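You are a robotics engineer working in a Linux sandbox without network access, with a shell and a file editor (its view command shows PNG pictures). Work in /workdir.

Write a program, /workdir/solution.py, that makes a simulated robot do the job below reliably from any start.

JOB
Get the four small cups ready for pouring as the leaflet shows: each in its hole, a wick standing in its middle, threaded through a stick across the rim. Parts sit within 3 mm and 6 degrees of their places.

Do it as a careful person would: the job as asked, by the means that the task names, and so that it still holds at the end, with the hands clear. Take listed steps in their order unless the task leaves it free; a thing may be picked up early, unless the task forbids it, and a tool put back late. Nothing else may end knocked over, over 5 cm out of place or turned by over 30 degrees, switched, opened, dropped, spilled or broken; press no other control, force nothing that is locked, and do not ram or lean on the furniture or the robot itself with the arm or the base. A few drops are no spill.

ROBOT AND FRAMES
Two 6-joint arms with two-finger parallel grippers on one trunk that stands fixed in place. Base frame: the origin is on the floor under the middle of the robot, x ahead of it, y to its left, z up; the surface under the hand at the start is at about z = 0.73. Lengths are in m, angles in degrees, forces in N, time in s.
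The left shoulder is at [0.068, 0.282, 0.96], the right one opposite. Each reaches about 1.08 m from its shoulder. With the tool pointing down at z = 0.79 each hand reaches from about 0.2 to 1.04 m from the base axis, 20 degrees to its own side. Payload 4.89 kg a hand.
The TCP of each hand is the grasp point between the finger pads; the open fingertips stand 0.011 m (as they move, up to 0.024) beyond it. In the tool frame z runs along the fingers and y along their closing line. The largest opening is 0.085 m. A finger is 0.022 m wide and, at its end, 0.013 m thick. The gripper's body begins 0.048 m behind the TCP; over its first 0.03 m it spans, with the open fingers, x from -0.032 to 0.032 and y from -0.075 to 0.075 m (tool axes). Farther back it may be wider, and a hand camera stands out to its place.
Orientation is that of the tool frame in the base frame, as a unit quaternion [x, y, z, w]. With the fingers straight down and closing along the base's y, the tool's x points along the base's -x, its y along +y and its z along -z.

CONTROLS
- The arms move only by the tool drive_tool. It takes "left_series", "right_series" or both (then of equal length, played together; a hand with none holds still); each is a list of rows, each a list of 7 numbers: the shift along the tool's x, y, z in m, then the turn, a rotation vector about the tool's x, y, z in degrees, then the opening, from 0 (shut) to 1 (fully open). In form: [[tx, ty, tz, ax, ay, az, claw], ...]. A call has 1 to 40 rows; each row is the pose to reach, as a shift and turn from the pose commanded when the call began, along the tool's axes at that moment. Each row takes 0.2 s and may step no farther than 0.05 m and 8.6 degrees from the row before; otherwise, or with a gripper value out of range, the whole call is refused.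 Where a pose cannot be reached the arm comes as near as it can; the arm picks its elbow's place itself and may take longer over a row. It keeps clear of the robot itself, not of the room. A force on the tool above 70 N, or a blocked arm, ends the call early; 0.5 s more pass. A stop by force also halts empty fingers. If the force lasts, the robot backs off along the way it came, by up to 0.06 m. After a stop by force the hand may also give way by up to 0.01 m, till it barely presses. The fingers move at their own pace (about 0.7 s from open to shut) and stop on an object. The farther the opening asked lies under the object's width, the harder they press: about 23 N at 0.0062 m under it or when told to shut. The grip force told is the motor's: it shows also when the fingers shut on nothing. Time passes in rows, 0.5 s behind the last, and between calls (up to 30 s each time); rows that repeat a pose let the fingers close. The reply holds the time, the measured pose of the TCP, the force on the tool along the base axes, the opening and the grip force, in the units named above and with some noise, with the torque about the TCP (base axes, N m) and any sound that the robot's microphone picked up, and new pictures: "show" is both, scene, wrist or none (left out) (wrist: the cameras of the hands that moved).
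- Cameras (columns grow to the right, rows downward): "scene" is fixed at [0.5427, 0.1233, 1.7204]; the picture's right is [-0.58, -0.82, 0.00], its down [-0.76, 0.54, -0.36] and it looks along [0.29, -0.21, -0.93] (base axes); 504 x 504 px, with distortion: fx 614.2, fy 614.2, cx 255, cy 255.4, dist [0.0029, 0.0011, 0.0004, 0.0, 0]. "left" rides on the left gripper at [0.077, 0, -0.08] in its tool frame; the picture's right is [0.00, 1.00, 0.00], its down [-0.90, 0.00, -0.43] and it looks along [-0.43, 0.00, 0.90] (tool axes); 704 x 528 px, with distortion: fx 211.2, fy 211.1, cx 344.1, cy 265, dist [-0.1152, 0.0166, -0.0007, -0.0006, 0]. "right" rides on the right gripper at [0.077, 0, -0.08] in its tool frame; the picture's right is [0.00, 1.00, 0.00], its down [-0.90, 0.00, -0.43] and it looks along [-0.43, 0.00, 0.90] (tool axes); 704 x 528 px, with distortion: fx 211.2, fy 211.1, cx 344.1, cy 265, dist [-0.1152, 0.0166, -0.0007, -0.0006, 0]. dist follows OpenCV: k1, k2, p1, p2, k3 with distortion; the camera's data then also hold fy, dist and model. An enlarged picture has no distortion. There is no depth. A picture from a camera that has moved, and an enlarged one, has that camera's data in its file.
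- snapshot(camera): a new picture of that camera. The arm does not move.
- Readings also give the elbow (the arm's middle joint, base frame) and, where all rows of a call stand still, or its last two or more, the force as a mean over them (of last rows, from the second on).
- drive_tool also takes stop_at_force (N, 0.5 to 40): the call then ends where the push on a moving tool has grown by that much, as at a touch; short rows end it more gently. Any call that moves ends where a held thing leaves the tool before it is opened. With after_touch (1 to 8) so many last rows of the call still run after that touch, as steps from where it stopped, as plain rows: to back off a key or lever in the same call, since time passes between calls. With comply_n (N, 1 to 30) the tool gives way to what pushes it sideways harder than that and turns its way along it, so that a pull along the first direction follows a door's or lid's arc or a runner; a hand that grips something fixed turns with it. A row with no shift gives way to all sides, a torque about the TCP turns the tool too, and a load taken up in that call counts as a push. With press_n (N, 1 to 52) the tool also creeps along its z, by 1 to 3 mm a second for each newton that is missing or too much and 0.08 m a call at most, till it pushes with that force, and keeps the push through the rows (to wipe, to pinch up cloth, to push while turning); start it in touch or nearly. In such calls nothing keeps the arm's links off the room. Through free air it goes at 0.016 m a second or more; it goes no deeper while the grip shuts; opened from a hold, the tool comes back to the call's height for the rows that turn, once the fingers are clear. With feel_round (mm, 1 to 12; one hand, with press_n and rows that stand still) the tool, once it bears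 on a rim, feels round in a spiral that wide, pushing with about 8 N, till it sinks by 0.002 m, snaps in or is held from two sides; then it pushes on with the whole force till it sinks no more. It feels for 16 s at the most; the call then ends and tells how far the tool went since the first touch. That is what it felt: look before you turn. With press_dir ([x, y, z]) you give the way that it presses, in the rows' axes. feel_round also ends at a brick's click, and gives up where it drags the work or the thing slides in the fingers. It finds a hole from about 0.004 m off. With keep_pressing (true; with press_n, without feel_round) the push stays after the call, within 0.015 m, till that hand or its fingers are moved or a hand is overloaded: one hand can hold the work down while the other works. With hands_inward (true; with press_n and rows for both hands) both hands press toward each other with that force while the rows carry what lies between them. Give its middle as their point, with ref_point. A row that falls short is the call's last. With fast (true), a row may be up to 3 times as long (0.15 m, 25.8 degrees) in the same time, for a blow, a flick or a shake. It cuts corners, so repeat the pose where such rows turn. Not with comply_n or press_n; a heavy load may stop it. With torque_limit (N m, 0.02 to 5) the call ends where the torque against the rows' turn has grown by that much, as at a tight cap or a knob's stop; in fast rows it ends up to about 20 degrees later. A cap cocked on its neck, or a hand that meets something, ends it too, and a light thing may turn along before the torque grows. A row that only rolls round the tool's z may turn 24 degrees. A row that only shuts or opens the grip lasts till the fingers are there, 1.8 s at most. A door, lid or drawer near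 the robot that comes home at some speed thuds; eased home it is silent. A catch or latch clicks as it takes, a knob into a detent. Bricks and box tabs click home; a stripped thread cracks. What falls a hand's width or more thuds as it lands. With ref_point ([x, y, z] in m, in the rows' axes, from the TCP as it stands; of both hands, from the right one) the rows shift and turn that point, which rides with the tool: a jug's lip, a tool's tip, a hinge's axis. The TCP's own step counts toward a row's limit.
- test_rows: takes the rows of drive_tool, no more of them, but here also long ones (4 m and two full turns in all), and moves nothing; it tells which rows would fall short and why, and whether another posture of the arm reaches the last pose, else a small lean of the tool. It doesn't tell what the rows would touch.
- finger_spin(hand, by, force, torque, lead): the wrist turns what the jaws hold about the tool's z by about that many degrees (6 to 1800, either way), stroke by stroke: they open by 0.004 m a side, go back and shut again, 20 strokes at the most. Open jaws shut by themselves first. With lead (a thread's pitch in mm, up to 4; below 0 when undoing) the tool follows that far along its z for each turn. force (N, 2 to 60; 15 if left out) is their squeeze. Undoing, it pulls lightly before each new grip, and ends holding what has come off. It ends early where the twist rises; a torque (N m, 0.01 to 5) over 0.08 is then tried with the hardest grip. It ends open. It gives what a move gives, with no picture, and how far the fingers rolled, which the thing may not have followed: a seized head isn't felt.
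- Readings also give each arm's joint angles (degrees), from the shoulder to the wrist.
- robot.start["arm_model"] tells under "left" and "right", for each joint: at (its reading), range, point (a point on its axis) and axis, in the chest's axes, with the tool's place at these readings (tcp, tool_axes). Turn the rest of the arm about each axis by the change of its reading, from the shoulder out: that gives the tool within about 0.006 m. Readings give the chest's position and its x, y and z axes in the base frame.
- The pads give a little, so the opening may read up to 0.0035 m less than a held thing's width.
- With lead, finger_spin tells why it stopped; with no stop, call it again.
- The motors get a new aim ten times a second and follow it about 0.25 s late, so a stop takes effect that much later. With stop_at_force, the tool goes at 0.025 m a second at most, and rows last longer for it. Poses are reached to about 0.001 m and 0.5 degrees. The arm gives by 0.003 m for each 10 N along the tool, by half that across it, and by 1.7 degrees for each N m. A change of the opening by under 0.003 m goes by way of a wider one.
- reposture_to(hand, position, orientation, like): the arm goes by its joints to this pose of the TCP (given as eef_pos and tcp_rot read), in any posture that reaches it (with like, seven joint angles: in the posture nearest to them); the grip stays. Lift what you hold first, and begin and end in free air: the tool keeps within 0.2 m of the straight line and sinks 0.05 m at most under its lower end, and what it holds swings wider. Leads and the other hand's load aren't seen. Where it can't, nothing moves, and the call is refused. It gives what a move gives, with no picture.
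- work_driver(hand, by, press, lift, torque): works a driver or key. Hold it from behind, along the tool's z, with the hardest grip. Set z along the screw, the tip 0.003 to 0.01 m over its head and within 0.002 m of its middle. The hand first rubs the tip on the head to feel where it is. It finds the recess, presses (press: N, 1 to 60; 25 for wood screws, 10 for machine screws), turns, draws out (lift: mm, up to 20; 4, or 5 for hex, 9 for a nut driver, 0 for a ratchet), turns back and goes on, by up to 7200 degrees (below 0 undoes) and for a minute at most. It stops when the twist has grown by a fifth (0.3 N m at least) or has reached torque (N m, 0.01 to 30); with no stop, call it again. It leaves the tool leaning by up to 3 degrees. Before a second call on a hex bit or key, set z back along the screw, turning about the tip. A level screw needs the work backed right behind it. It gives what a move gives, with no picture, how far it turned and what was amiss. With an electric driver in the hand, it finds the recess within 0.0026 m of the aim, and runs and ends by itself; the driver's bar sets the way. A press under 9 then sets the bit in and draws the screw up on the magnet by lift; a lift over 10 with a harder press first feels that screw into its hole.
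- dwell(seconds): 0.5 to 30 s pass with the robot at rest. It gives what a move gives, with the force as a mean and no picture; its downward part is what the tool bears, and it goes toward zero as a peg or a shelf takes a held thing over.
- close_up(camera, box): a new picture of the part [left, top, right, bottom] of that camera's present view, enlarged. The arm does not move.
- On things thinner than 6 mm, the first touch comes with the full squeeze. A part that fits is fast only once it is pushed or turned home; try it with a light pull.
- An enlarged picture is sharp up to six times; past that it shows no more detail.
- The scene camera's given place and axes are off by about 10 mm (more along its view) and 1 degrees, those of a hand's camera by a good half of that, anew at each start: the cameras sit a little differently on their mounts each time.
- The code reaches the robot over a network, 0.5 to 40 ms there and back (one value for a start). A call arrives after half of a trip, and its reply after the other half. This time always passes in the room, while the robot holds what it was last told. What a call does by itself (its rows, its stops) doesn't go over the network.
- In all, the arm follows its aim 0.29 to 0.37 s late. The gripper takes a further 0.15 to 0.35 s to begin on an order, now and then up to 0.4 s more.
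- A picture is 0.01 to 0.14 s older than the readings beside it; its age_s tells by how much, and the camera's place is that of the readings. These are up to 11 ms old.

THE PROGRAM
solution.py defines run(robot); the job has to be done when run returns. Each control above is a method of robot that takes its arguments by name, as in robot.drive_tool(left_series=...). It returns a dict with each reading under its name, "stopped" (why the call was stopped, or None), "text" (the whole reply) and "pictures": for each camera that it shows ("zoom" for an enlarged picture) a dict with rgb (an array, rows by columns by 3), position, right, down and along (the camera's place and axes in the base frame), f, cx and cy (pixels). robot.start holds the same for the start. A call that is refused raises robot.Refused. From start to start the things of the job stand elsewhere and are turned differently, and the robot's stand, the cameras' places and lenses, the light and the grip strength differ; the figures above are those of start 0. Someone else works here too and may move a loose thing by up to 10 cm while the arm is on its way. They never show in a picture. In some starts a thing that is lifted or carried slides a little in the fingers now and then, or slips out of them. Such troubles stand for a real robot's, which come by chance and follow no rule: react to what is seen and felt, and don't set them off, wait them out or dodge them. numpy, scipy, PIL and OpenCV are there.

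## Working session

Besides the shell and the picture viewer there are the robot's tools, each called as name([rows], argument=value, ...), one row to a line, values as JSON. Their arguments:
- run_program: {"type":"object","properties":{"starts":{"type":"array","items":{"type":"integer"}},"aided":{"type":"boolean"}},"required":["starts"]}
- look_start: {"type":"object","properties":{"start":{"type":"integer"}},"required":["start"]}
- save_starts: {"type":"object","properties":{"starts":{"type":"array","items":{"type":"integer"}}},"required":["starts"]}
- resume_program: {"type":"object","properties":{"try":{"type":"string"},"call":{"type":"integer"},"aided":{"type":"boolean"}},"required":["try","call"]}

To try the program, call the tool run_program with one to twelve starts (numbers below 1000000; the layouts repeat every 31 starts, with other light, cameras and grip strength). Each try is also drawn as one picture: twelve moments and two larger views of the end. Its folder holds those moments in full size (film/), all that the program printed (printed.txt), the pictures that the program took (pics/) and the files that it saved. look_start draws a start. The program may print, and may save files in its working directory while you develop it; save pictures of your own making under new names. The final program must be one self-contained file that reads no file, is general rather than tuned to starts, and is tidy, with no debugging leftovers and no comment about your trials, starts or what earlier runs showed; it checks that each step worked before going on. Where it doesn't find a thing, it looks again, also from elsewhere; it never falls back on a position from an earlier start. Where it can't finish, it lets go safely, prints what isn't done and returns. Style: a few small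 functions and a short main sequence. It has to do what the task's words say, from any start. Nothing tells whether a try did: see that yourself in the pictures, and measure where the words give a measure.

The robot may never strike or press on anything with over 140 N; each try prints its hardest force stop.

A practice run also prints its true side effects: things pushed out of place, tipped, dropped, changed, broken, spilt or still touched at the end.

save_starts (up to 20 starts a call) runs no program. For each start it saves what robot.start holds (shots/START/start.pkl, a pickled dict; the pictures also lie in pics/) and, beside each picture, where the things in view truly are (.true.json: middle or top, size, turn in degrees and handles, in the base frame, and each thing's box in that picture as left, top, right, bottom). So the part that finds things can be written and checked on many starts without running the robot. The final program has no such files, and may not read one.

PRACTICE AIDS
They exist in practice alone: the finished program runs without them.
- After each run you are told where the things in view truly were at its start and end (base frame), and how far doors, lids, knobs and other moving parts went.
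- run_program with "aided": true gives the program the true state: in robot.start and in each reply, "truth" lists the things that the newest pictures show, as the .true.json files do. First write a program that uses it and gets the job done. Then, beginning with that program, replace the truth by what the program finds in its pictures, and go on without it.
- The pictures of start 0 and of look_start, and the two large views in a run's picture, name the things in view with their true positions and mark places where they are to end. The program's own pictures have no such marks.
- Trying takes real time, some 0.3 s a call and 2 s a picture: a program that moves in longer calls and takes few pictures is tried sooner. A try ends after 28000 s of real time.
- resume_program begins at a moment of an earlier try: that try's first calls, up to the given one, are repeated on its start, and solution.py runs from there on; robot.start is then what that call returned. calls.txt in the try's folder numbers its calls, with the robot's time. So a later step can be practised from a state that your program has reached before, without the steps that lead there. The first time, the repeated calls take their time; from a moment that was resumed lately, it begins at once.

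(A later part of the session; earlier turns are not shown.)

View /workdir/v/a.png

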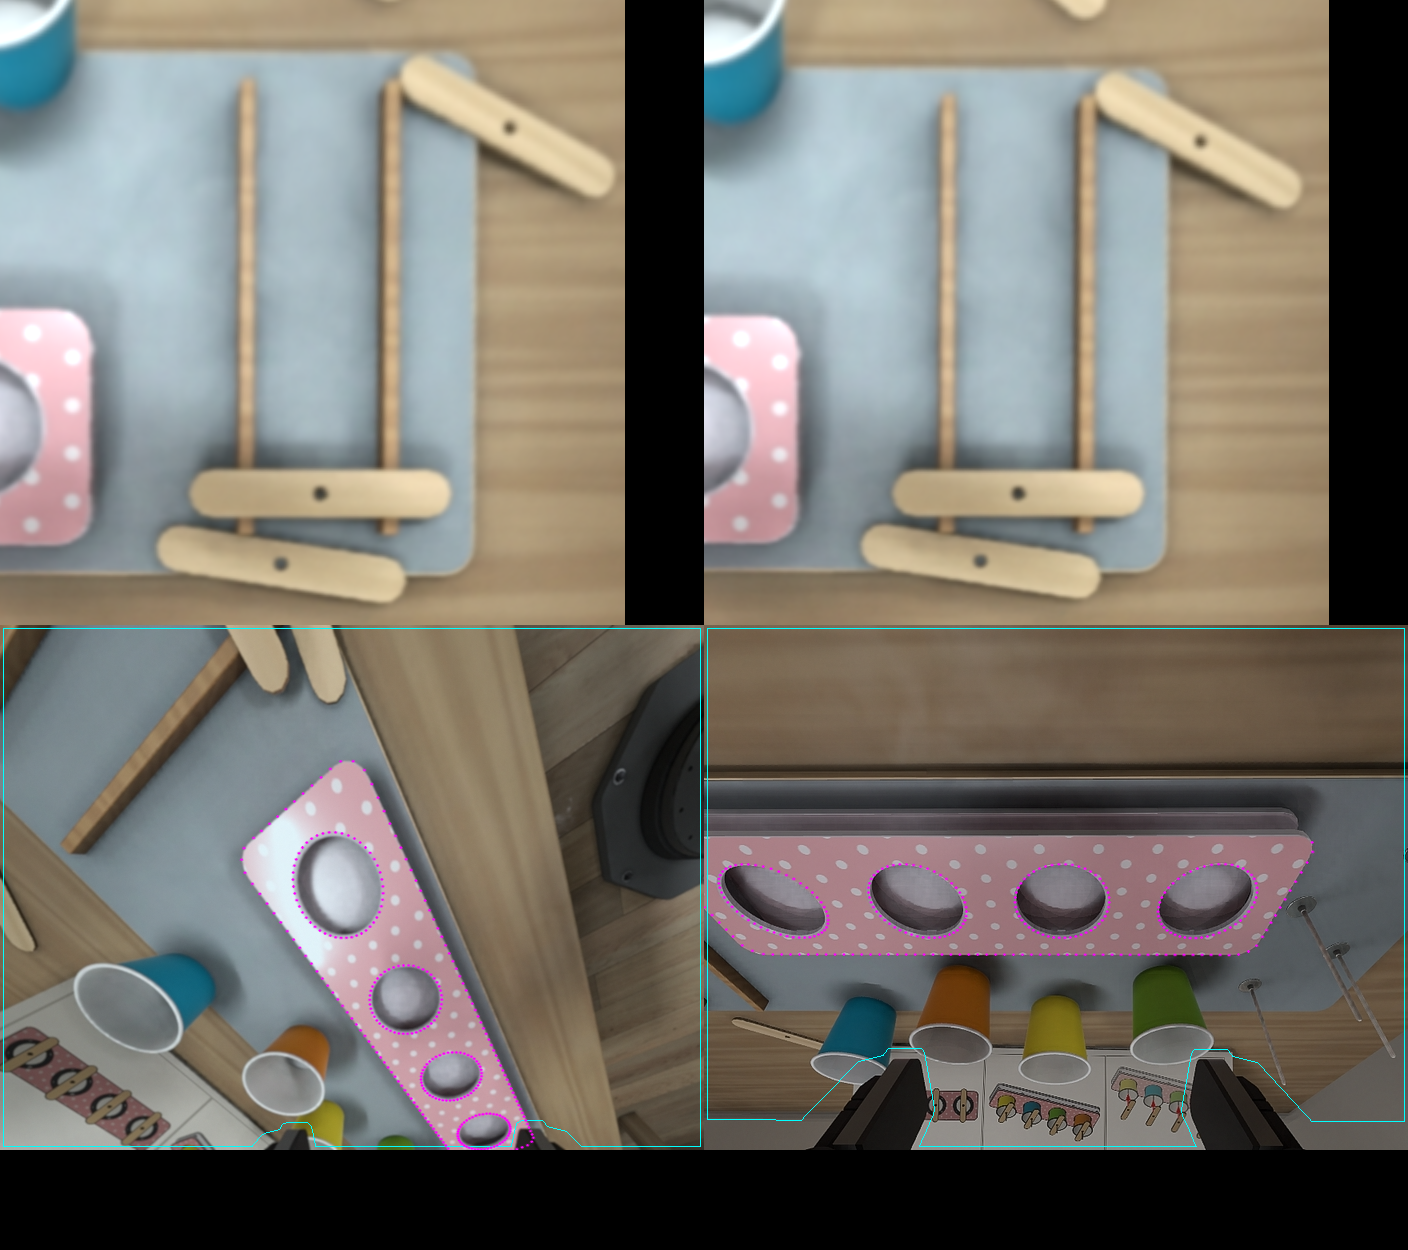

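```bash
cd /workdir && ls && cat src/10_base.py
```

```text
base.py
dev_collect.py
dv.py
explore.py
lg.py
mont.py
pics
runs
shots
solution.py
src
start0
t1.py
t_b.py
t_cal.py
t_cal2.py
tab.py
v
"""Get four paper cups ready for pouring: cups into the holder, a wick into each, a stick over each wick.

Lengths are in metres, angles in degrees, and a pose is a 4 x 4 matrix in the base frame.
"""
import copy
import itertools

import cv2
import numpy as np
from scipy.spatial.transform import Rotation

UP = np.array([0.0, 0.0, 1.0])


class Setback(Exception):
    """A step did not work out."""


# ---------------------------------------------------------------- geometry

def shift(x=0.0, y=0.0, z=0.0):
    pose = np.eye(4)
    pose[:3, 3] = x, y, z
    return pose


def turn(x=0.0, y=0.0, z=0.0):
    """The pose that turns by a rotation vector."""
    pose = np.eye(4)
    pose[:3, :3] = cv2.Rodrigues(np.radians([x, y, z]))[0]
    return pose


def rotation_vector(pose):
    return Rotation.from_matrix(pose[:3, :3]).as_rotvec(degrees=True)


def inverse(pose):
    return np.linalg.inv(pose)


def apply(pose, points):
    return points @ pose[:3, :3].T + pose[:3, 3]


def placed(pose, position):
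    """The same orientation at another position."""
    return shift(*(position - pose[:3, 3])) @ pose


def nudged(pose, change):
    """A pose shifted by change[:3] and turned about its origin by change[3:] radians, in base axes."""
    return placed(turn(*np.degrees(change[3:])) @ pose, pose[:3, 3] + change[:3])


def unit(vectors):
    return vectors / (np.linalg.norm(vectors, axis=-1, keepdims=True) + 1e-12)


def angle_between(a, b):
    return np.degrees(np.arccos(np.clip(unit(a) @ unit(b), -1, 1)))


def heading(vector):
    return np.degrees(np.arctan2(vector[1], vector[0]))


def wrapped(angle, period=360):
    return (angle + period / 2) % period - period / 2


def apart(a, b):
    """The level distance between two poses."""
    return np.linalg.norm(a[:2, 3] - b[:2, 3])


def ring(radius, z=0.0, count=48):
    """Points on a level circle about the z axis, and the outward direction at each."""
    angles = (np.arange(count) + 0.5) * 2 * np.pi / count
    outward = np.c_[np.cos(angles), np.sin(angles), np.zeros(count)]
    return radius * outward + z * UP, outward


def block(half_x, half_y, low, high):
    """The corners of a box about the z axis."""
    return np.array(list(itertools.product((-half_x, half_x), (-half_y, half_y), (low, high))))


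# ---------------------------------------------------------------- the arms

FULL_OPENING = 0.085
POINTING_DOWN = turn(y=180)
CAMERA_MOUNT = shift(0.077, 0, -0.08) @ turn(z=90) @ turn(x=-25.5)
SHOULDERS = {"left": np.array([0.06, 0.42, 0.96]), "right": np.array([0.06, -0.42, 0.96])}
TOOL_LENGTH, WRIST_OFFSET, WRIST_LINK, LONGEST_STRETCH = 0.242, 0.134, 0.1, 0.806


def tool_frame(yaw=0.0, pitch=0.0):
    """Fingers down with the camera behind them, facing along yaw and swung forward by pitch."""
    return turn(z=yaw) @ POINTING_DOWN @ turn(y=-pitch)


def yaw_and_lean(pose):
    """Split a tool's orientation into its yaw and the lean that follows, as a rotation vector."""
    axis = -pose[:3, 2]
    lean = unit(np.cross(UP, axis)) * angle_between(UP, axis)
    return heading(-(turn(*-lean) @ pose)[:3, 0]), lean


def fingertip(width):
    """How far the fingertips stand beyond the TCP at an opening."""
    return np.sqrt(0.0575 ** 2 - (width / 2 - 0.0057) ** 2) - 0.033


def finger_parts(width):
    """The fingers and their links as wedges of eight corners each, in the tool frame."""
    gap, tip = width / 2, fingertip(width)
    slices = [(tip, 0.011, gap, gap + 0.008), (tip - 0.004, 0.011, gap, gap + 0.008),
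              (tip - 0.007, 0.011, gap, gap + 0.014), (tip - 0.036, 0.011, gap, gap + 0.016),
              (tip - 0.041, 0.02, gap, gap + 0.033), (-0.05, 0.02, 0.0, 0.075)]
    return [np.array([[x, side * y, z] for z, half, inner, outer in pair
                      for x in (-half, half) for y in (inner, outer)])
            for side in (-1, 1) for pair in zip(slices, slices[1:])]


class Hand:
    """One arm with its gripper and its camera."""

    def __init__(self, robot, side):
        self.robot, self.side = robot, side
        self.reply = robot.start
        self.lens = robot.start["pictures"][side]
        self.asked_width = min(self.width, FULL_OPENING)
        self.mount_error, self.calibrated = np.eye(4), False
        self.place_errors = []

    @property
    def width(self):
        return self.reply[self.side + "_width"]

    @property
    def grip_force(self):
        return self.reply[self.side + "_gripper_force"]

    @property
    def pose(self):
        rotation = Rotation.from_quat(self.reply[self.side + "_tcp_rot"]).as_rotvec(degrees=True)
        return shift(*self.reply[self.side + "_eef_pos"]) @ turn(*rotation)

    def facing(self, position):
        """The yaw in which the arm points at a position."""
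        return heading(position - SHOULDERS[self.side])

    def reaches(self, pose):
        wrist = pose[:3, 3] - TOOL_LENGTH * pose[:3, 2] - SHOULDERS[self.side]
        aside = np.arcsin(min(1.0, WRIST_OFFSET / np.hypot(*wrist[:2]))) * np.sign(SHOULDERS[self.side][1])
        swing = np.arctan2(wrist[1], wrist[0]) + aside
        ahead, across = np.array([np.cos(swing), np.sin(swing), 0]), np.array([-np.sin(swing), np.cos(swing), 0])
        link = unit(np.cross(pose[:3, 2], across))
        forearm_end = wrist - WRIST_LINK * link
        return (0.3 < np.hypot(forearm_end @ ahead, forearm_end[2]) < LONGEST_STRETCH
                and angle_between(link, -pose[:3, 0]) < 150 and abs(yaw_and_lean(pose)[0]) < 165)

    def drive(self, poses, width=None, **options):
        """Play tool poses as rows, and tell whether they were stopped early."""
        if width is not None:
            self.asked_width = width
        back, claw = inverse(self.pose), float(np.clip(self.asked_width / FULL_OPENING, 0, 1))
        rows = [[*(back @ pose)[:3, 3].tolist(), *rotation_vector(back @ pose).tolist(), claw] for pose in poses]
        self.reply = self.robot.drive_tool(**{self.side + "_series": rows}, **options)
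        return bool(self.reply["stopped"])

    def way_to(self, goal, step):
        """Poses along the straight way to a goal; the yaw never passes round behind the wrist."""
        start = self.pose
        (yaw0, lean0), (yaw1, lean1) = yaw_and_lean(start), yaw_and_lean(goal)
        travel = goal[:3, 3] - start[:3, 3]
        swing = np.hypot(yaw1 - yaw0, np.linalg.norm(lean1 - lean0))
        count = int(max(np.linalg.norm(travel) / step, swing / 7.5)) + 1
        return [placed(turn(*(lean0 + t * (lean1 - lean0))) @ tool_frame(yaw0 + t * (yaw1 - yaw0)),
                       start[:3, 3] + t * travel) for t in np.arange(1, count + 1) / count]

    def move(self, goal, width=None, step=0.045):
        way = self.way_to(goal, step)
        for first in range(0, len(way), 20):
            if self.drive(way[first:first + 20], width):
                raise Setback(f"the {self.side} hand was stopped: {self.reply['stopped']}")

    def settle(self, goal, tolerance):
        """Correct the level position, which the joints' friction leaves a little off."""
        for _ in range(5):
            if apart(self.pose, goal) < tolerance:
                break
            self.move(goal)

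    def feel_towards(self, goal, force=2.0):
        """Go slowly to a goal, and tell whether a touch ended the way."""
        way = self.way_to(goal, 0.004)
        return any(self.drive(way[first:first + 40], stop_at_force=force) for first in range(0, len(way), 40))

    def set_width(self, width):
        self.drive([self.pose] * 2, width)

    def photograph(self, points):
        """An enlarged picture from the hand's camera that takes in the points."""
        seen = apply(inverse(self.pose @ CAMERA_MOUNT @ self.mount_error), points)
        seen[:, 2] = np.maximum(seen[:, 2], 0.02)
        lens, size = self.lens, np.array(self.lens["rgb"].shape[1::-1])
        matrix = np.array([[lens["f"], 0, lens["cx"]], [0, lens.get("fy", lens["f"]), lens["cy"]], [0, 0, 1]])
        pixels = cv2.projectPoints(seen, np.zeros(3), np.zeros(3), matrix, lens.get("dist"))[0][:, 0]
        middle = np.clip((pixels.min(0) + pixels.max(0)) / 2, size / 8, size * 7 / 8)
        half = np.maximum(np.ptp(pixels, axis=0) / 2, size / 12)
        box = np.r_[np.maximum(middle - half, 0), np.minimum(middle + half, size)]
        picture = self.robot.close_up(camera=self.side, box=[int(v) for v in box])["pictures"]["zoom"]
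        axes = Rotation.from_matrix(np.c_[picture["right"], picture["down"], picture["along"]])
        camera = shift(*picture["position"]) @ turn(*axes.as_rotvec(degrees=True))
        self.place_errors.append((camera @ inverse(CAMERA_MOUNT) - self.pose)[:3, 3])
        camera = shift(*-np.median(self.place_errors, axis=0)) @ camera
        return View(picture, self, camera @ inverse(CAMERA_MOUNT))

    def viewpoint(self, target, distance, yaw=0.0, pitch=0.0):
        """A reachable pose that shows a target clear of the fingers, swung forward as far as need be."""
        for swing in np.arange(pitch, 45, 5):
            tool = tool_frame(yaw, swing)
            sight = tool @ turn(y=-12)
            pose = placed(tool, target - distance * sight[:3, 2] - (tool @ CAMERA_MOUNT)[:3, 3])
            if self.reaches(pose):
                return pose
        return None
```

```bash
cd /workdir && cat src/20_view.py src/30_things.py
```

```text
# ---------------------------------------------------------------- pictures

class View:
    """An undistorted picture from a hand's camera, with the tool's pose at that moment."""

    def __init__(self, picture, hand, tool):
        self.hand, self.tool = hand, tool
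        self.focal, self.centre = picture["f"], np.array([picture["cx"], picture["cy"]])
        rgb = picture["rgb"].astype(np.float32)
        self.image = cv2.GaussianBlur(rgb / np.float32(np.percentile(rgb, 70) + 1), (0, 0), 0.7)
        self.clear = np.zeros(rgb.shape[:2], np.uint8)
        self.clear[3:-3, 3:-3] = 1
        for part in finger_parts(hand.width):
            self.hide(apply(tool, part), 0.001 if hand.calibrated else 0.008)

    @property
    def camera(self):
        return self.tool @ CAMERA_MOUNT @ self.hand.mount_error

    @property
    def eye(self):
        return self.camera[:3, 3]

    def pixels(self, points):
        seen = apply(inverse(self.camera), points)
        return seen[..., :2] / np.maximum(seen[..., 2:], 0.01) * self.focal + self.centre

    def pixel_size(self, points):
        return apply(inverse(self.camera), points)[..., 2] / self.focal

    def outline(self, points):
        return cv2.convexHull(np.clip(self.pixels(points), -5000, 5000).round().astype(np.int32))

    def hide(self, corners, margin):
        """Leave the part of the picture that a convex body covers out of account."""
        grown = (corners[:, None] + block(margin, margin, -margin, margin)).reshape(-1, 3)
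        cv2.fillConvexPoly(self.clear, self.outline(grown), 0)

    def sees(self, points):
        column, row = np.moveaxis(self.pixels(points).round().astype(int), -1, 0)
        rows, columns = self.clear.shape
        return self.clear[np.clip(row, 0, rows - 1), np.clip(column, 0, columns - 1)] > 0

    def colours(self, pixels):
        """The colours at a two-dimensional array of pixels."""
        found = cv2.remap(self.image, pixels.astype(np.float32), None, cv2.INTER_LINEAR,
                          borderMode=cv2.BORDER_REPLICATE)
        return found.reshape(*pixels.shape[:2], -1)

    def onto_level(self, points, z):
        """Where the lines of sight through points meet a level plane."""
        sight = points - self.eye
        return self.eye + sight * (z - self.eye[2]) / sight[..., 2:]

    def with_image(self, image):
        other = copy.copy(self)
        other.image = image
        return other


def saturated(contrast):
    return contrast ** 2 / (contrast ** 2 + 0.06 ** 2)


def find_edges(view, thing, pose, reach, tint):
    """Look across each edge of a thing for the picture's edge, about as far as reach.

    A tint asks for edges whose inside holds more of that colour mix; without one, any edge will do.
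    Gives the points, their normals, the offsets found, the edges' strengths and the pixel size.
    """
    points, normals = thing.edges(apply(inverse(pose), view.eye))
    points, normals = apply(pose, points), normals @ pose[:3, :3].T
    seen = view.sees(points)
    points, normals = points[seen], normals[seen]
    if not len(points):
        return points, normals, np.zeros(0), np.zeros(0), np.zeros(0)
    pixel = view.pixel_size(points)
    steps, reach = np.linspace(-3, 3, 37), np.maximum(reach, pixel)
    middle = view.pixels(points)[:, None]
    across = (view.pixels(points + 1e-4 * normals)[:, None] - middle) / 1e-4
    line = middle + across * (reach[:, None] * steps)[..., None]
    span = across * np.maximum(1.1 * pixel, reach / 8)[:, None, None]
    inner, outer = view.colours(line - span), view.colours(line + span)
    if tint is None:
        contrast = np.linalg.norm(inner - outer, axis=2) / np.sqrt(3)
    else:
        contrast = np.maximum((inner - outer) @ np.array(tint), 0)
    contrast = contrast / (0.3 + 0.7 * inner.mean(axis=(1, 2)))[:, None]
    before, here, after = contrast[:, :-2], contrast[:, 1:-1], contrast[:, 2:]
    strength = saturated(here) * (here >= before) * (here >= after)
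    best = np.arange(len(points)), np.argmax(strength * np.exp(-steps[1:-1] ** 2 / 2), axis=1)
    between = (before - after)[best] / np.minimum(2 * (before + after - 2 * here)[best], -1e-6)
    offsets = (steps[1:-1][best[1]] + np.clip(between, -0.5, 0.5) / 6) * reach
    return points, normals, offsets, strength[best], pixel


def robust_step(rows, offsets, strengths, pixel, reach, prior, slack):
    """The change that explains the offsets best, heeding no stray ones; slack ties it to a prior."""
    change = np.zeros(rows.shape[1])
    scale, hold = np.maximum(reach / 2, pixel / 2), 1 / np.square(slack)
    for _ in range(4):
        weights = strengths / (1 + ((offsets - rows @ change) / scale) ** 2) / (2 * np.maximum(reach / 2, pixel)) ** 2
        change = np.linalg.solve(rows.T * weights @ rows + np.diag(hold), rows.T * weights @ offsets + hold * prior)
    return change


def motion_rows(points, normals, pivot):
    """How a small shift and a small turn about a pivot move edges along their normals."""
    return np.c_[normals, np.cross(points - pivot, normals)]


FREE = (0.02, 0.02, 0.02, 0.3, 0.3, 0.3)
LEVEL = (0.02, 0.02, 1e-6, 1e-6, 1e-6, 0.3)


def fit(thing, pose, views, reach, finest=0.0003, slack=FREE, tint=None):
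    """Draw a pose onto the edges in the views, looking ever less far for them."""
    total = np.zeros(6)
    for distance in np.geomspace(reach, finest, 4 + int(2 * np.log2(reach / finest))):
        found = [find_edges(view, thing, pose, distance, tint) for view in views]
        points, normals, offsets, strengths, pixel = map(np.concatenate, zip(*found))
        change = robust_step(motion_rows(points, normals, pose[:3, 3]), offsets, strengths, pixel,
                             distance, -total, slack)
        pose, total = nudged(pose, change), total + change
    return pose


def support(thing, pose, views, tint=None):
    """The share of a thing's edges in view that the pictures bear out."""
    found = [find_edges(view, thing, pose, 0.0005, tint) for view in views]
    _, _, offsets, strengths, pixel = map(np.concatenate, zip(*found))
    return np.sum(strengths * np.exp(-(offsets / np.maximum(0.0006, pixel)) ** 2)) / max(len(offsets), 40)


def level_grid(centre, half, step):
    """A level grid of points about a centre; rows run along x and columns along y."""
    xs, ys = (centre[k] + np.arange(-half[k], half[k], step) for k in (0, 1))
    return np.stack(np.meshgrid(xs, ys, centre[2], indexing="ij"), axis=-1)[:, :, 0]


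def peaks(scores, count, spacing):
    """The places of the highest peaks of a map, no two nearer than spacing cells."""
    scores, found = scores.copy(), []
    for _ in range(count):
        row, column = np.unravel_index(np.argmax(scores), scores.shape)
        found.append((row, column))
        scores[max(row - spacing, 0):row + spacing + 1, max(column - spacing, 0):column + spacing + 1] = -np.inf
    return found


def match_outline(view, thing, centre, half, step, yaws, count):
    """The likeliest level poses of a thing, from sliding its outline over the view as seen from above."""
    grid = level_grid(centre, half, step)
    plan = cv2.GaussianBlur(view.colours(view.pixels(grid)) @ np.float32(thing.tint), (0, 0), 1.2)
    slopes = np.stack(np.gradient(plan)) * cv2.erode(view.sees(grid).astype(np.float32), np.ones((5, 5)))
    slopes /= np.linalg.norm(slopes, axis=0) + 0.012
    maps = []
    for yaw in yaws:
        pose = shift(*centre) @ turn(z=yaw)
        points, normals = thing.edges(apply(inverse(pose), view.eye))
        on_plan = view.onto_level(apply(pose, points), centre[2])
        inward = unit(view.onto_level(apply(pose, points - 1e-4 * normals), centre[2]) - on_plan)
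        cells = np.round((on_plan - centre)[:, :2] / step).astype(int)
        size = np.abs(cells).max(axis=0)
        kernels = np.zeros((2, *(2 * size + 1)), np.float32)
        for axis in (0, 1):
            np.add.at(kernels[axis], tuple((cells + size).T), inward[:, axis] / len(cells))
        maps.append(sum(cv2.filter2D(slopes[axis], -1, kernels[axis], borderType=cv2.BORDER_CONSTANT)
                        for axis in (0, 1)))
    best = np.argmax(maps, axis=0)
    return [shift(*grid[cell]) @ turn(z=yaws[best[cell]]) for cell in peaks(np.max(maps, axis=0), count, 12)]


def calibrate(hand, holder, views):
    """Find how the hand's camera really sits on its mount, from views of the holder's holes."""
    pose, total = holder.pose, np.zeros(12)
    slack = (0.02, 0.02, 0.02, 1e-6, 1e-6, 0.1, 0.01, 0.01, 0.01, 0.02, 0.02, 0.02)
    for reach in np.geomspace(0.008, 0.0003, 14):
        found = []
        for view in views:
            points, normals, *rest = find_edges(view, holder, pose, reach, holder.tint)
            of_camera = motion_rows(points, normals, view.eye) @ np.kron(np.eye(2), view.camera[:3, :3])
            found.append((np.c_[motion_rows(points, normals, pose[:3, 3]), -of_camera], *rest))
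        change = robust_step(*map(np.concatenate, zip(*found)), reach, -total, slack)
        pose, total = nudged(pose, change[:6]), total + change
        hand.mount_error = hand.mount_error @ nudged(np.eye(4), change[6:])
    return pose


# ---------------------------------------------------------------- the things

def rim_edges(points, outward, eye):
    """Level edges, with their normals across the line of sight."""
    normals = unit(np.cross(points - eye, np.cross(UP, outward)))
    return points, normals * np.sign(eye[2] - points[:, 2:])


def tube_edges(points, tangents, radius, eye):
    """Both flanks of a round tube."""
    normals = unit(np.cross(points - eye, tangents))
    return np.r_[points + radius * normals, points - radius * normals], np.r_[normals, -normals]


def rounded_outline(half_x, half_y, radius, z, spacing):
    """Points along a level rectangle with round corners, and the outward direction at each."""
    corners, outward = ring(radius, z, 4 * max(int(radius / spacing * 1.6), 1))
    parts = [(corners + np.sign(outward) * [half_x - radius, half_y - radius, 0], outward)]
    for (x, y), length, out in (((1, 0), half_y, half_x), ((0, 1), half_x, half_y)):
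        along = np.arange(radius - length + spacing / 2, length - radius, spacing)[:, None]
        for normal in np.array([[x, y, 0.0], [-x, -y, 0.0]]):
            parts.append((along * [y, x, 0] + out * normal + z * UP, np.ones_like(along) * normal))
    return joined(*parts)


def joined(*parts):
    return tuple(map(np.concatenate, zip(*parts)))


def chosen(part, keep):
    return part[0][keep], part[1][keep]


def faces(part, eye):
    """Which points of an outline have their outer side towards the eye."""
    return np.sum((eye - part[0]) * part[1], axis=1) > 0


def outside(excess):
    """The signed distance to a solid, given how far points exceed each of its half sizes."""
    return np.linalg.norm(np.maximum(excess, 0), axis=-1) + np.minimum(excess.max(axis=-1), 0)


def box_distance(points, half_x, half_y, low, high):
    return outside(np.abs(points - UP * (low + high) / 2) - [half_x, half_y, (high - low) / 2])


def cone_distance(points, low_radius, high_radius, height):
    radius = np.interp(points[:, 2], [0, height], [low_radius, high_radius])
    return outside(np.c_[np.hypot(*points[:, :2].T) - radius, np.abs(points[:, 2] - height / 2) - height / 2])


class Thing:
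    """A rigid thing. In its own frame it has edges(eye), distance(points) and the corners of a hull."""

    def __init__(self, pose=None):
        self.pose = pose

    @property
    def position(self):
        return self.pose[:3, 3]

    def clearance(self, points):
        return self.distance(apply(inverse(self.pose), points))


class Holder(Thing):
    """The origin is the middle of its top; the row of holes runs along y."""
    tint = (1.0, -0.8, 0.0)
    half, height, hole_radius, hole_depth = (0.043, 0.168), 0.028, 0.0271, 0.0199
    holes = [shift(y=0.083 * k) for k in (1.5, 0.5, -0.5, -1.5)]
    hull = block(*half, -height, 0)

    def edges(self, eye):
        border = rounded_outline(*self.half, 0.012, 0, 0.006)
        points, outward = ring(self.hole_radius)
        holes = [(apply(hole, points), -outward) for hole in self.holes]
        return rim_edges(*joined(chosen(border, ~faces(border, eye)), *holes), eye)

    def distance(self, points):
        return box_distance(points, *self.half, -self.height, 0)


class Board(Thing):
    """The origin is the middle of its top; it carries two rails."""
    tint = (-1.0, 0.0, 1.0)
    half, height = (0.105, 0.305), 0.009
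    rails = [shift(0, -0.215), shift(0, -0.265)]
    rail_size = (0.088, 0.003, 0, 0.012)

    def edges(self, eye):
        return rim_edges(*rounded_outline(self.half[0] - 0.001, self.half[1] - 0.001, 0.012, 0, 0.008), eye)

    def distance(self, points):
        return np.min([box_distance(points, *self.half, -self.height, 0)]
                      + [box_distance(points - rail[:3, 3], *self.rail_size) for rail in self.rails], axis=0)


class Leaflet(Thing):
    """The origin is the middle of its lower edge; it leans back towards x."""
    tint = (-0.3, 0.0, 1.0)
    half_width, length, lean = 0.21, 0.29, turn(y=25)

    def edges(self, eye):
        along, upward = np.linspace(-self.half_width, self.half_width, 50), np.linspace(0, 0.09, 15)
        points = np.r_[np.outer(along, [0, 1, 0]), np.outer(upward, UP) + [0, self.half_width, 0],
                       np.outer(upward, UP) - [0, self.half_width, 0]]
        tangents = np.repeat([[0, -1, 0], [0, 0, -1], [0, 0, 1]], [50, 15, 15], axis=0)
        points = apply(self.lean, points)
        return points, unit(np.cross(points - eye, apply(self.lean, tangents)))

    def distance(self, points):
        points = apply(inverse(self.lean), points) - [0.06, 0, 0]
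        return box_distance(points, 0.06, self.half_width, -0.06, self.length)


class Cup(Thing):
    """The origin is the middle of its foot; z points to the mouth."""
    height, foot_radius, wall_radius, rim_radius, bead, floor = 0.062, 0.0215, 0.0277, 0.0281, 0.0011, 0.005
    hull = np.r_[ring(foot_radius, 0, 16)[0], ring(rim_radius + bead, height, 16)[0]]

    def __init__(self, colour, pose=None):
        super().__init__(pose)
        self.colour, self.name = colour, colour + " cup"

    def outer_wall(self, eye):
        """The wall's two flanks, and which points of a ring lie on the side that is seen."""
        slope = (self.wall_radius - self.foot_radius) / self.height
        spread = np.arccos(np.clip((self.foot_radius + slope * eye[2]) / np.hypot(*eye[:2]), -1, 1))
        angles = np.repeat(np.arctan2(eye[1], eye[0]) + spread * np.array([-1, 1]), 14)
        outward, z = np.c_[np.cos(angles), np.sin(angles), 0 * angles], np.tile(np.linspace(0.002, 0.056, 14), 2)
        flanks = outward * (self.foot_radius + slope * z[:, None]) + np.outer(z, UP), unit(outward - slope * UP)
        return chosen(flanks, np.full(28, 0.3 < spread < 2.8)), ring(1)[1] @ unit(eye * [1, 1, 0]) > np.cos(spread)

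    def through_mouth(self, points, eye):
        """How far from the axis the lines of sight to points pass the mouth."""
        if eye[2] <= self.height:
            return np.full(len(points), np.inf)
        crossing = points + (eye - points) * (self.height - points[:, 2:]) / (eye[2] - points[:, 2:])
        return np.hypot(*crossing[:, :2].T)

    def edges(self, eye):
        flanks, front = self.outer_wall(eye)
        wall = joined(flanks, chosen(rim_edges(*ring(self.foot_radius), eye), front | (eye[2] < 0)))
        points, outward = ring(self.rim_radius, self.height - self.bead)
        rim = tube_edges(points, np.cross(UP, outward), self.bead, eye)
        return joined(chosen(wall, self.through_mouth(wall[0], eye) > self.rim_radius + 2 * self.bead),
                      chosen(rim, np.tile(front | (eye[2] > self.height), 2)))

    def distance(self, points):
        return cone_distance(points, self.foot_radius, self.rim_radius + self.bead, self.height)


class CupPaint(Cup):
    """The coloured part of a cup alone."""

    def edges(self, eye):
        flanks, front = self.outer_wall(eye)
        foot = rim_edges(*ring(self.foot_radius), eye)
        lip = rim_edges(*ring(self.rim_radius, self.height - 2 * self.bead), eye)
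        return joined(flanks, chosen((foot[0], foot[1] * -np.sign(foot[1][:, 2:])), front),
                      chosen((lip[0], lip[1] * np.sign(lip[1][:, 2:])), front))


class Wick(Thing):
    """The origin is the middle of its tab's underside; z runs along the stem."""
    name = "wick"
    length, radius, tab_radius = 0.09, 0.0012, 0.009
    hull = np.r_[ring(tab_radius, 0, 8)[0], ring(radius, length, 4)[0]]

    def edges(self, eye):
        stem = tube_edges(np.outer(np.linspace(0.008, self.length - 0.002, 36), UP), UP, self.radius, eye)
        sight = unit(self.length * UP - eye)
        onward = np.tile(unit(UP - sight[2] * sight), (4, 1))
        tip = (self.length - self.radius) * UP + self.radius * onward, onward
        return joined(stem, tip, rim_edges(*ring(self.tab_radius, 0.0005, 32), eye))

    def distance(self, points):
        return np.minimum(cone_distance(points, self.radius, self.radius, self.length),
                          cone_distance(points, self.tab_radius, self.tab_radius, 0.001))


class Stick(Thing):
    """The origin is the middle of its hole; x runs along it and z is up."""
    name = "stick"
    tint = (1.0, 0.0, 0.0)
    half, thickness, hole_radius = (0.05, 0.009), 0.003, 0.0026
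    hull = np.r_[rounded_outline(*half, half[1], -thickness / 2, 0.005)[0],
                 rounded_outline(*half, half[1], thickness / 2, 0.005)[0]]
    top = rounded_outline(*half, half[1], thickness / 2, 0.0025)

    def edges(self, eye):
        points, outward = ring(self.hole_radius, self.thickness / 2, 20)
        return rim_edges(*joined(self.top, (points, -outward)), eye)

    def distance(self, points):
        return box_distance(points, *self.half, -self.thickness / 2, self.thickness / 2)
```

```bash
cd /workdir && cat dv.py t1.py dev_collect.py lg.py mont.py tab.py
```

```text
import glob,pickle,time,sys
exec(''.join(open(f).read() for f in sorted(glob.glob('/workdir/src/*.py'))))
from mont import mont
np.set_printoptions(precision=2,suppress=True,linewidth=170)
class FH:
    def __init__(s,side): s.side=side;s.mount_error=np.eye(4);s.calibrated=False;s.width=0.085
def load(run):
    L=pickle.load(open(glob.glob(f'/workdir/runs/{run}/log.pkl')[0],'rb'));hands={s:FH(s) for s in('left','right')};V=[];T={}
    for e in L:
        h=hands[e['side']]
        if 'tool' not in e:
            p=e['pic'];C=np.eye(4);C[:3,:3]=Rotation.from_matrix(np.c_[p['right'],p['down'],p['along']]).as_matrix();C[:3,3]=p['position']
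            e['tool']=shift(*-np.array({'right':[-.25,-.12,-.4],'left':[.8,-.4,.5]}[e['side']])/1000)@C@inverse(CAMERA_MOUNT);e['width']=e['reads'][e['side']+'_width']
        h.width=e['width'];v=View(e['pic'],h,e['tool']);v.e=e;v.name=e['name'];v.rgb=e['pic']['rgb'];V.append(v)
        for t in e['truth']: T[(t['name'],tuple(t['centre']))]=t
    return hands,V,list(T.values())
def redo(V):
    for v in V:
        v.hand.width=v.e['width'];View.__init__(v,v.e['pic'],v.hand,v.tool)
def draw(v,things,s=1,crop=False,mask=True):
    im=cv2.resize(v.rgb[:,:,::-1],None,fx=s,fy=s,interpolation=cv2.INTER_CUBIC).copy();A=[]
    if mask:
        for c in cv2.findContours(v.clear,cv2.RETR_LIST,cv2.CHAIN_APPROX_SIMPLE)[0]: cv2.polylines(im,[(c*s).astype(np.int32)],True,(255,255,0),1)
    for t in things:
        P=apply(t.pose,t.edges(apply(inverse(t.pose),v.eye))[0]);U=(v.pixels(P)+.5)*s-.5;A.append(U)
        for u in U:
            if abs(u).max()<1e4: cv2.circle(im,tuple(int(round(a*16)) for a in u),12,(255,0,255) if s<2 else (255,0,0),-1,cv2.LINE_AA,4)
    if crop:
        A=np.vstack(A);a=np.clip(A.min(0)-25,0,None).astype(int);b=np.clip(A.max(0)+25,30,None).astype(int);c=im[a[1]:b[1],a[0]:b[0]]
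        if c.size: im=c
    return im
def pp(T): return '%.1f %.1f %.1f yaw %.2f tilt %.1f'%(*T[:3,3]*1000,heading(T[:3,0]),angle_between(T[:3,2],UP))
def cal(hands,V,T,names=('cal','survey')):
    H=Holder();v=[v for v in V if v.name in names][3 if 'survey' in [v.name for v in V] else 1]
    H.pose=match_outline(v,H,np.array([0.76,0,0.767]),(0.25,0.4),0.002,np.arange(-90,90,3),1)[0]
    for s,h in hands.items():
        W=[v for v in V if v.hand is h and v.name in names]
        H.pose=calibrate(h,H,W);h.calibrated=True
        if VERB: print(s,pp(H.pose),h.mount_error[:3,3]*1000,rotation_vector(h.mount_error),np.array([support(H,H.pose,[w],H.tint) for w in W]))
    redo(V);return H
VERB=True
from dv import *
for run in('007_start0','007_start6','007_start10','007_start17','005_start22'):
    hands,V,T=load(run);t=time.time();H=cal(hands,V,T);print([t['centre'] for t in T if 'holder' in t['name']],time.time()-t)
    for x in T:
        if 'leaf' in x['name']: print(x)
    if run=='007_start6':
        def rect(v,z,c,half,s):
            return np.clip(v.colours(v.pixels(level_grid([*c,z],half,s)))*170,0,255).astype(np.uint8)[::-1,::-1,::-1]
        mont([rect(V[4],0.739,(0.785,-0.36),(0.125,0.125),0.0004),rect(V[4],0.751,(0.785,-0.36),(0.125,0.125),0.0004),draw(V[0],[H]),draw(V[8],[H])],2,'v/a.png')

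import pickle,time
def run(robot):
    H=np.array([t['centre'] for t in robot.start['truth'] if 'holder' in t['name']][0]);H[2]=0.767
    hands={s:Hand(robot,s) for s in('left','right')};LOG=[];t0=time.time()
    orig=robot.close_up
    park=lambda h:h.move(placed(tool_frame(),np.array([0.56,0.40*np.sign(SHOULDERS[h.side][1]),1.02])))
    class P:
        def __getattr__(s,k): return getattr(robot,k)
        def close_up(s,**k):
            s.r=robot.close_up(**k);return s.r
    p=P()
    for h in hands.values(): h.robot=p
    def shot(h,name,target,dist,half,yaw=0,pitch=0):
        pose=h.viewpoint(target,dist,yaw,pitch);h.move(pose)
        v=h.photograph(target+half)
        LOG.append(dict(name=name,side=h.side,pic=p.r['pictures']['zoom'],tool=v.tool,width=v.width,truth=p.r['truth']))
        if len(LOG)==1: print(p.r.keys())
    park(hands['left'])
    for side,sg in(('right',-1),('left',1)):
        h=hands[side]
        shot(h,'cal',H+[0,sg*0.04,0],0.22,block(.06,.15,0,0),yaw=-sg*60,pitch=10)
        shot(h,'cal',H+[0,sg*0.04,0],0.22,block(.06,.15,0,0),yaw=sg*45,pitch=-10)
        shot(h,'cal',H+[0,sg*0.04,0],0.22,block(.06,.15,0,0),yaw=0,pitch=30)
        for dy in (0.04,0.19,0.33):
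            shot(h,'survey',H+[0.05,sg*dy,-0.037],0.33,block(.21,.24,0,0))
        park(h)
    pickle.dump(LOG,open('log.pkl','wb'));print('real',time.time()-t0)
import pickle,sys,cv2
from mont import mont
L=pickle.load(open(sys.argv[1]+'/log.pkl','rb'))
a,b=int(sys.argv[2]),int(sys.argv[3])
ims=[]
for k,e in list(enumerate(L))[a:b]:
    im=e['pic']['rgb'][:,:,::-1].copy();cv2.putText(im,f"{k} {e['name']}",(5,25),0,0.9,(255,0,255),2);ims.append(im)
mont(ims,int(sys.argv[4]),'v/a.png',int(sys.argv[5]))
import sys,cv2,numpy as np
def mont(ims,cols,out,size=None):
    ims=[cv2.imread(i) if isinstance(i,str) else i for i in ims]
    if size:
        ims=[cv2.resize(i,None,fx=size/max(i.shape[:2]),fy=size/max(i.shape[:2]),interpolation=cv2.INTER_AREA) for i in ims]
    h=max(i.shape[0] for i in ims);w=max(i.shape[1] for i in ims)
    rows=-(-len(ims)//cols)
    M=np.zeros((rows*h,cols*w,3),np.uint8)
    for k,i in enumerate(ims):
        if i.ndim==2: i=cv2.cvtColor(i,cv2.COLOR_GRAY2BGR)
        M[k//cols*h:k//cols*h+i.shape[0],k%cols*w:k%cols*w+i.shape[1]]=i
    cv2.imwrite(out,M)
if __name__=='__main__':
    mont(sys.argv[4:],int(sys.argv[2]),sys.argv[1],int(sys.argv[3]))
import json,sys
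for i in range(40):
    T={}
    for c in ['scene','left','right']:
        for t in json.load(open(f'shots/{i}/pics/000_{c}.true.json'))['things']:
            T[(t['name'],tuple(t['centre']))]=t
    print('==',i)
    for n,s in [('polka dot cup holder','H'),('small paper cup','C'),('drilled craft stick','S'),('long wick','W')]:
        L=sorted([t for t in T.values() if t['name']==n],key=lambda t:-t['centre'][1])
        print(' ',s,' | '.join('%.3f %.3f %.3f y%d t%d'%(*t['centre'],t['yaw'],t['tilt']) for t in L))
    o=[t for t in T.values() if t['name'] not in('polka dot cup holder','small paper cup','drilled craft stick','long wick')]
    if o: print(o)
```

```bash
cd /workdir && python3 lg.py runs/007_start17 3 12 3 600 && ls runs && cat shots/17/pics/000_scene.true.json | head -c 2500
```

```text
002_start1
004_start18
005_start22
006_start22
007_start0
007_start10
007_start17
007_start6
{"time_s": 0.0, "things": [{"name": "small paper cup", "centre": [0.895, -0.096, 0.77], "size": [0.059, 0.058, 0.062], "yaw": 0.0, "tilt": 0, "foot_top_z": [0.739, 0.801], "box": [235, 189, 271, 229]}, {"name": "long wick", "centre": [0.77, 0.195, 0.784], "size": [0.018, 0.018, 0.09], "yaw": 0.0, "tilt": 0, "foot_top_z": [0.739, 0.829], "box": [57, 245, 80, 264]}, {"name": "drilled craft stick", "centre": [0.762, -0.358, 0.74], "size": [0.1, 0.018, 0.003], "yaw": -24.0, "tilt": 0, "foot_top_z": [0.739, 0.742], "box": [375, 290, 411, 342]}, {"name": "small paper cup", "centre": [0.877, 0.063, 0.77], "size": [0.059, 0.058, 0.062], "yaw": -5.0, "tilt": 0, "foot_top_z": [0.739, 0.801], "box": [138, 184, 175, 224]}, {"name": "long wick", "centre": [0.813, 0.147, 0.784], "size": [0.018, 0.018, 0.09], "yaw": 0.0, "tilt": 0, "foot_top_z": [0.739, 0.829], "box": [93, 224, 112, 244]}, {"name":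 "drilled craft stick", "centre": [0.811, -0.31, 0.752], "size": [0.1, 0.018, 0.003], "yaw": -90.0, "tilt": 0, "foot_top_z": [0.751, 0.754], "box": [340, 273, 399, 291]}, {"name": "small paper cup", "centre": [0.939, -0.196, 0.77], "size": [0.059, 0.058, 0.062], "yaw": -146.0, "tilt": 0, "foot_top_z": [0.739, 0.801], "box": [298, 173, 335, 215]}, {"name": "long wick", "centre": [0.856, 0.195, 0.784], "size": [0.018, 0.018, 0.09], "yaw": 0.0, "tilt": 0, "foot_top_z": [0.739, 0.829], "box": [70, 193, 91, 216]}, {"name": "drilled craft stick", "centre": [0.909, -0.407, 0.737], "size": [0.1, 0.018, 0.003], "yaw": -112.0, "tilt": 7, "foot_top_z": [0.73, 0.744], "box": [405, 220, 455, 256]}, {"name": "small paper cup", "centre": [0.974, -0.063, 0.756], "size": [0.059, 0.058, 0.062], "yaw": -68.0, "tilt": 83, "foot_top_z": [0.719, 0.793], "box": [222, 145, 265, 190]}, {"name": "long wick", "centre": [0.899, 0.147, 0.784], "size": [0.018, 0.018, 0.09], "yaw": 0.0, "tilt": 0, "foot_top_z": [0.739, 0.829], "box": [105, 174, 123, 198]}, {"name": "drilled craft stick", "centre": [0.984, -0.382, 0.732], "size": [0.1, 0.018, 0.003], "yaw": 71.0, "tilt": 0, "foot_top_z": [0.73, 0.733], "box": [394, 181, 446, 212]}, {"name": "polka dot cup holder", "centre": [0.787, -0.055, 0.753], "size": [0.336, 0.086, 0.028], "yaw": -90.0, "tilt": 0, "foot_top_z": [0.739, 0.767], "box": [115, 229, 320, 312]}, {"name": "cup board", "centre": [0.835, -0.07, 0.74], "size": [0.61, 0.21, 0.021], "yaw": -90.0, "tilt": 0, "foot_top_z": [0.73, 0.751], "box": [48, 165, 412, 336]}]}
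```

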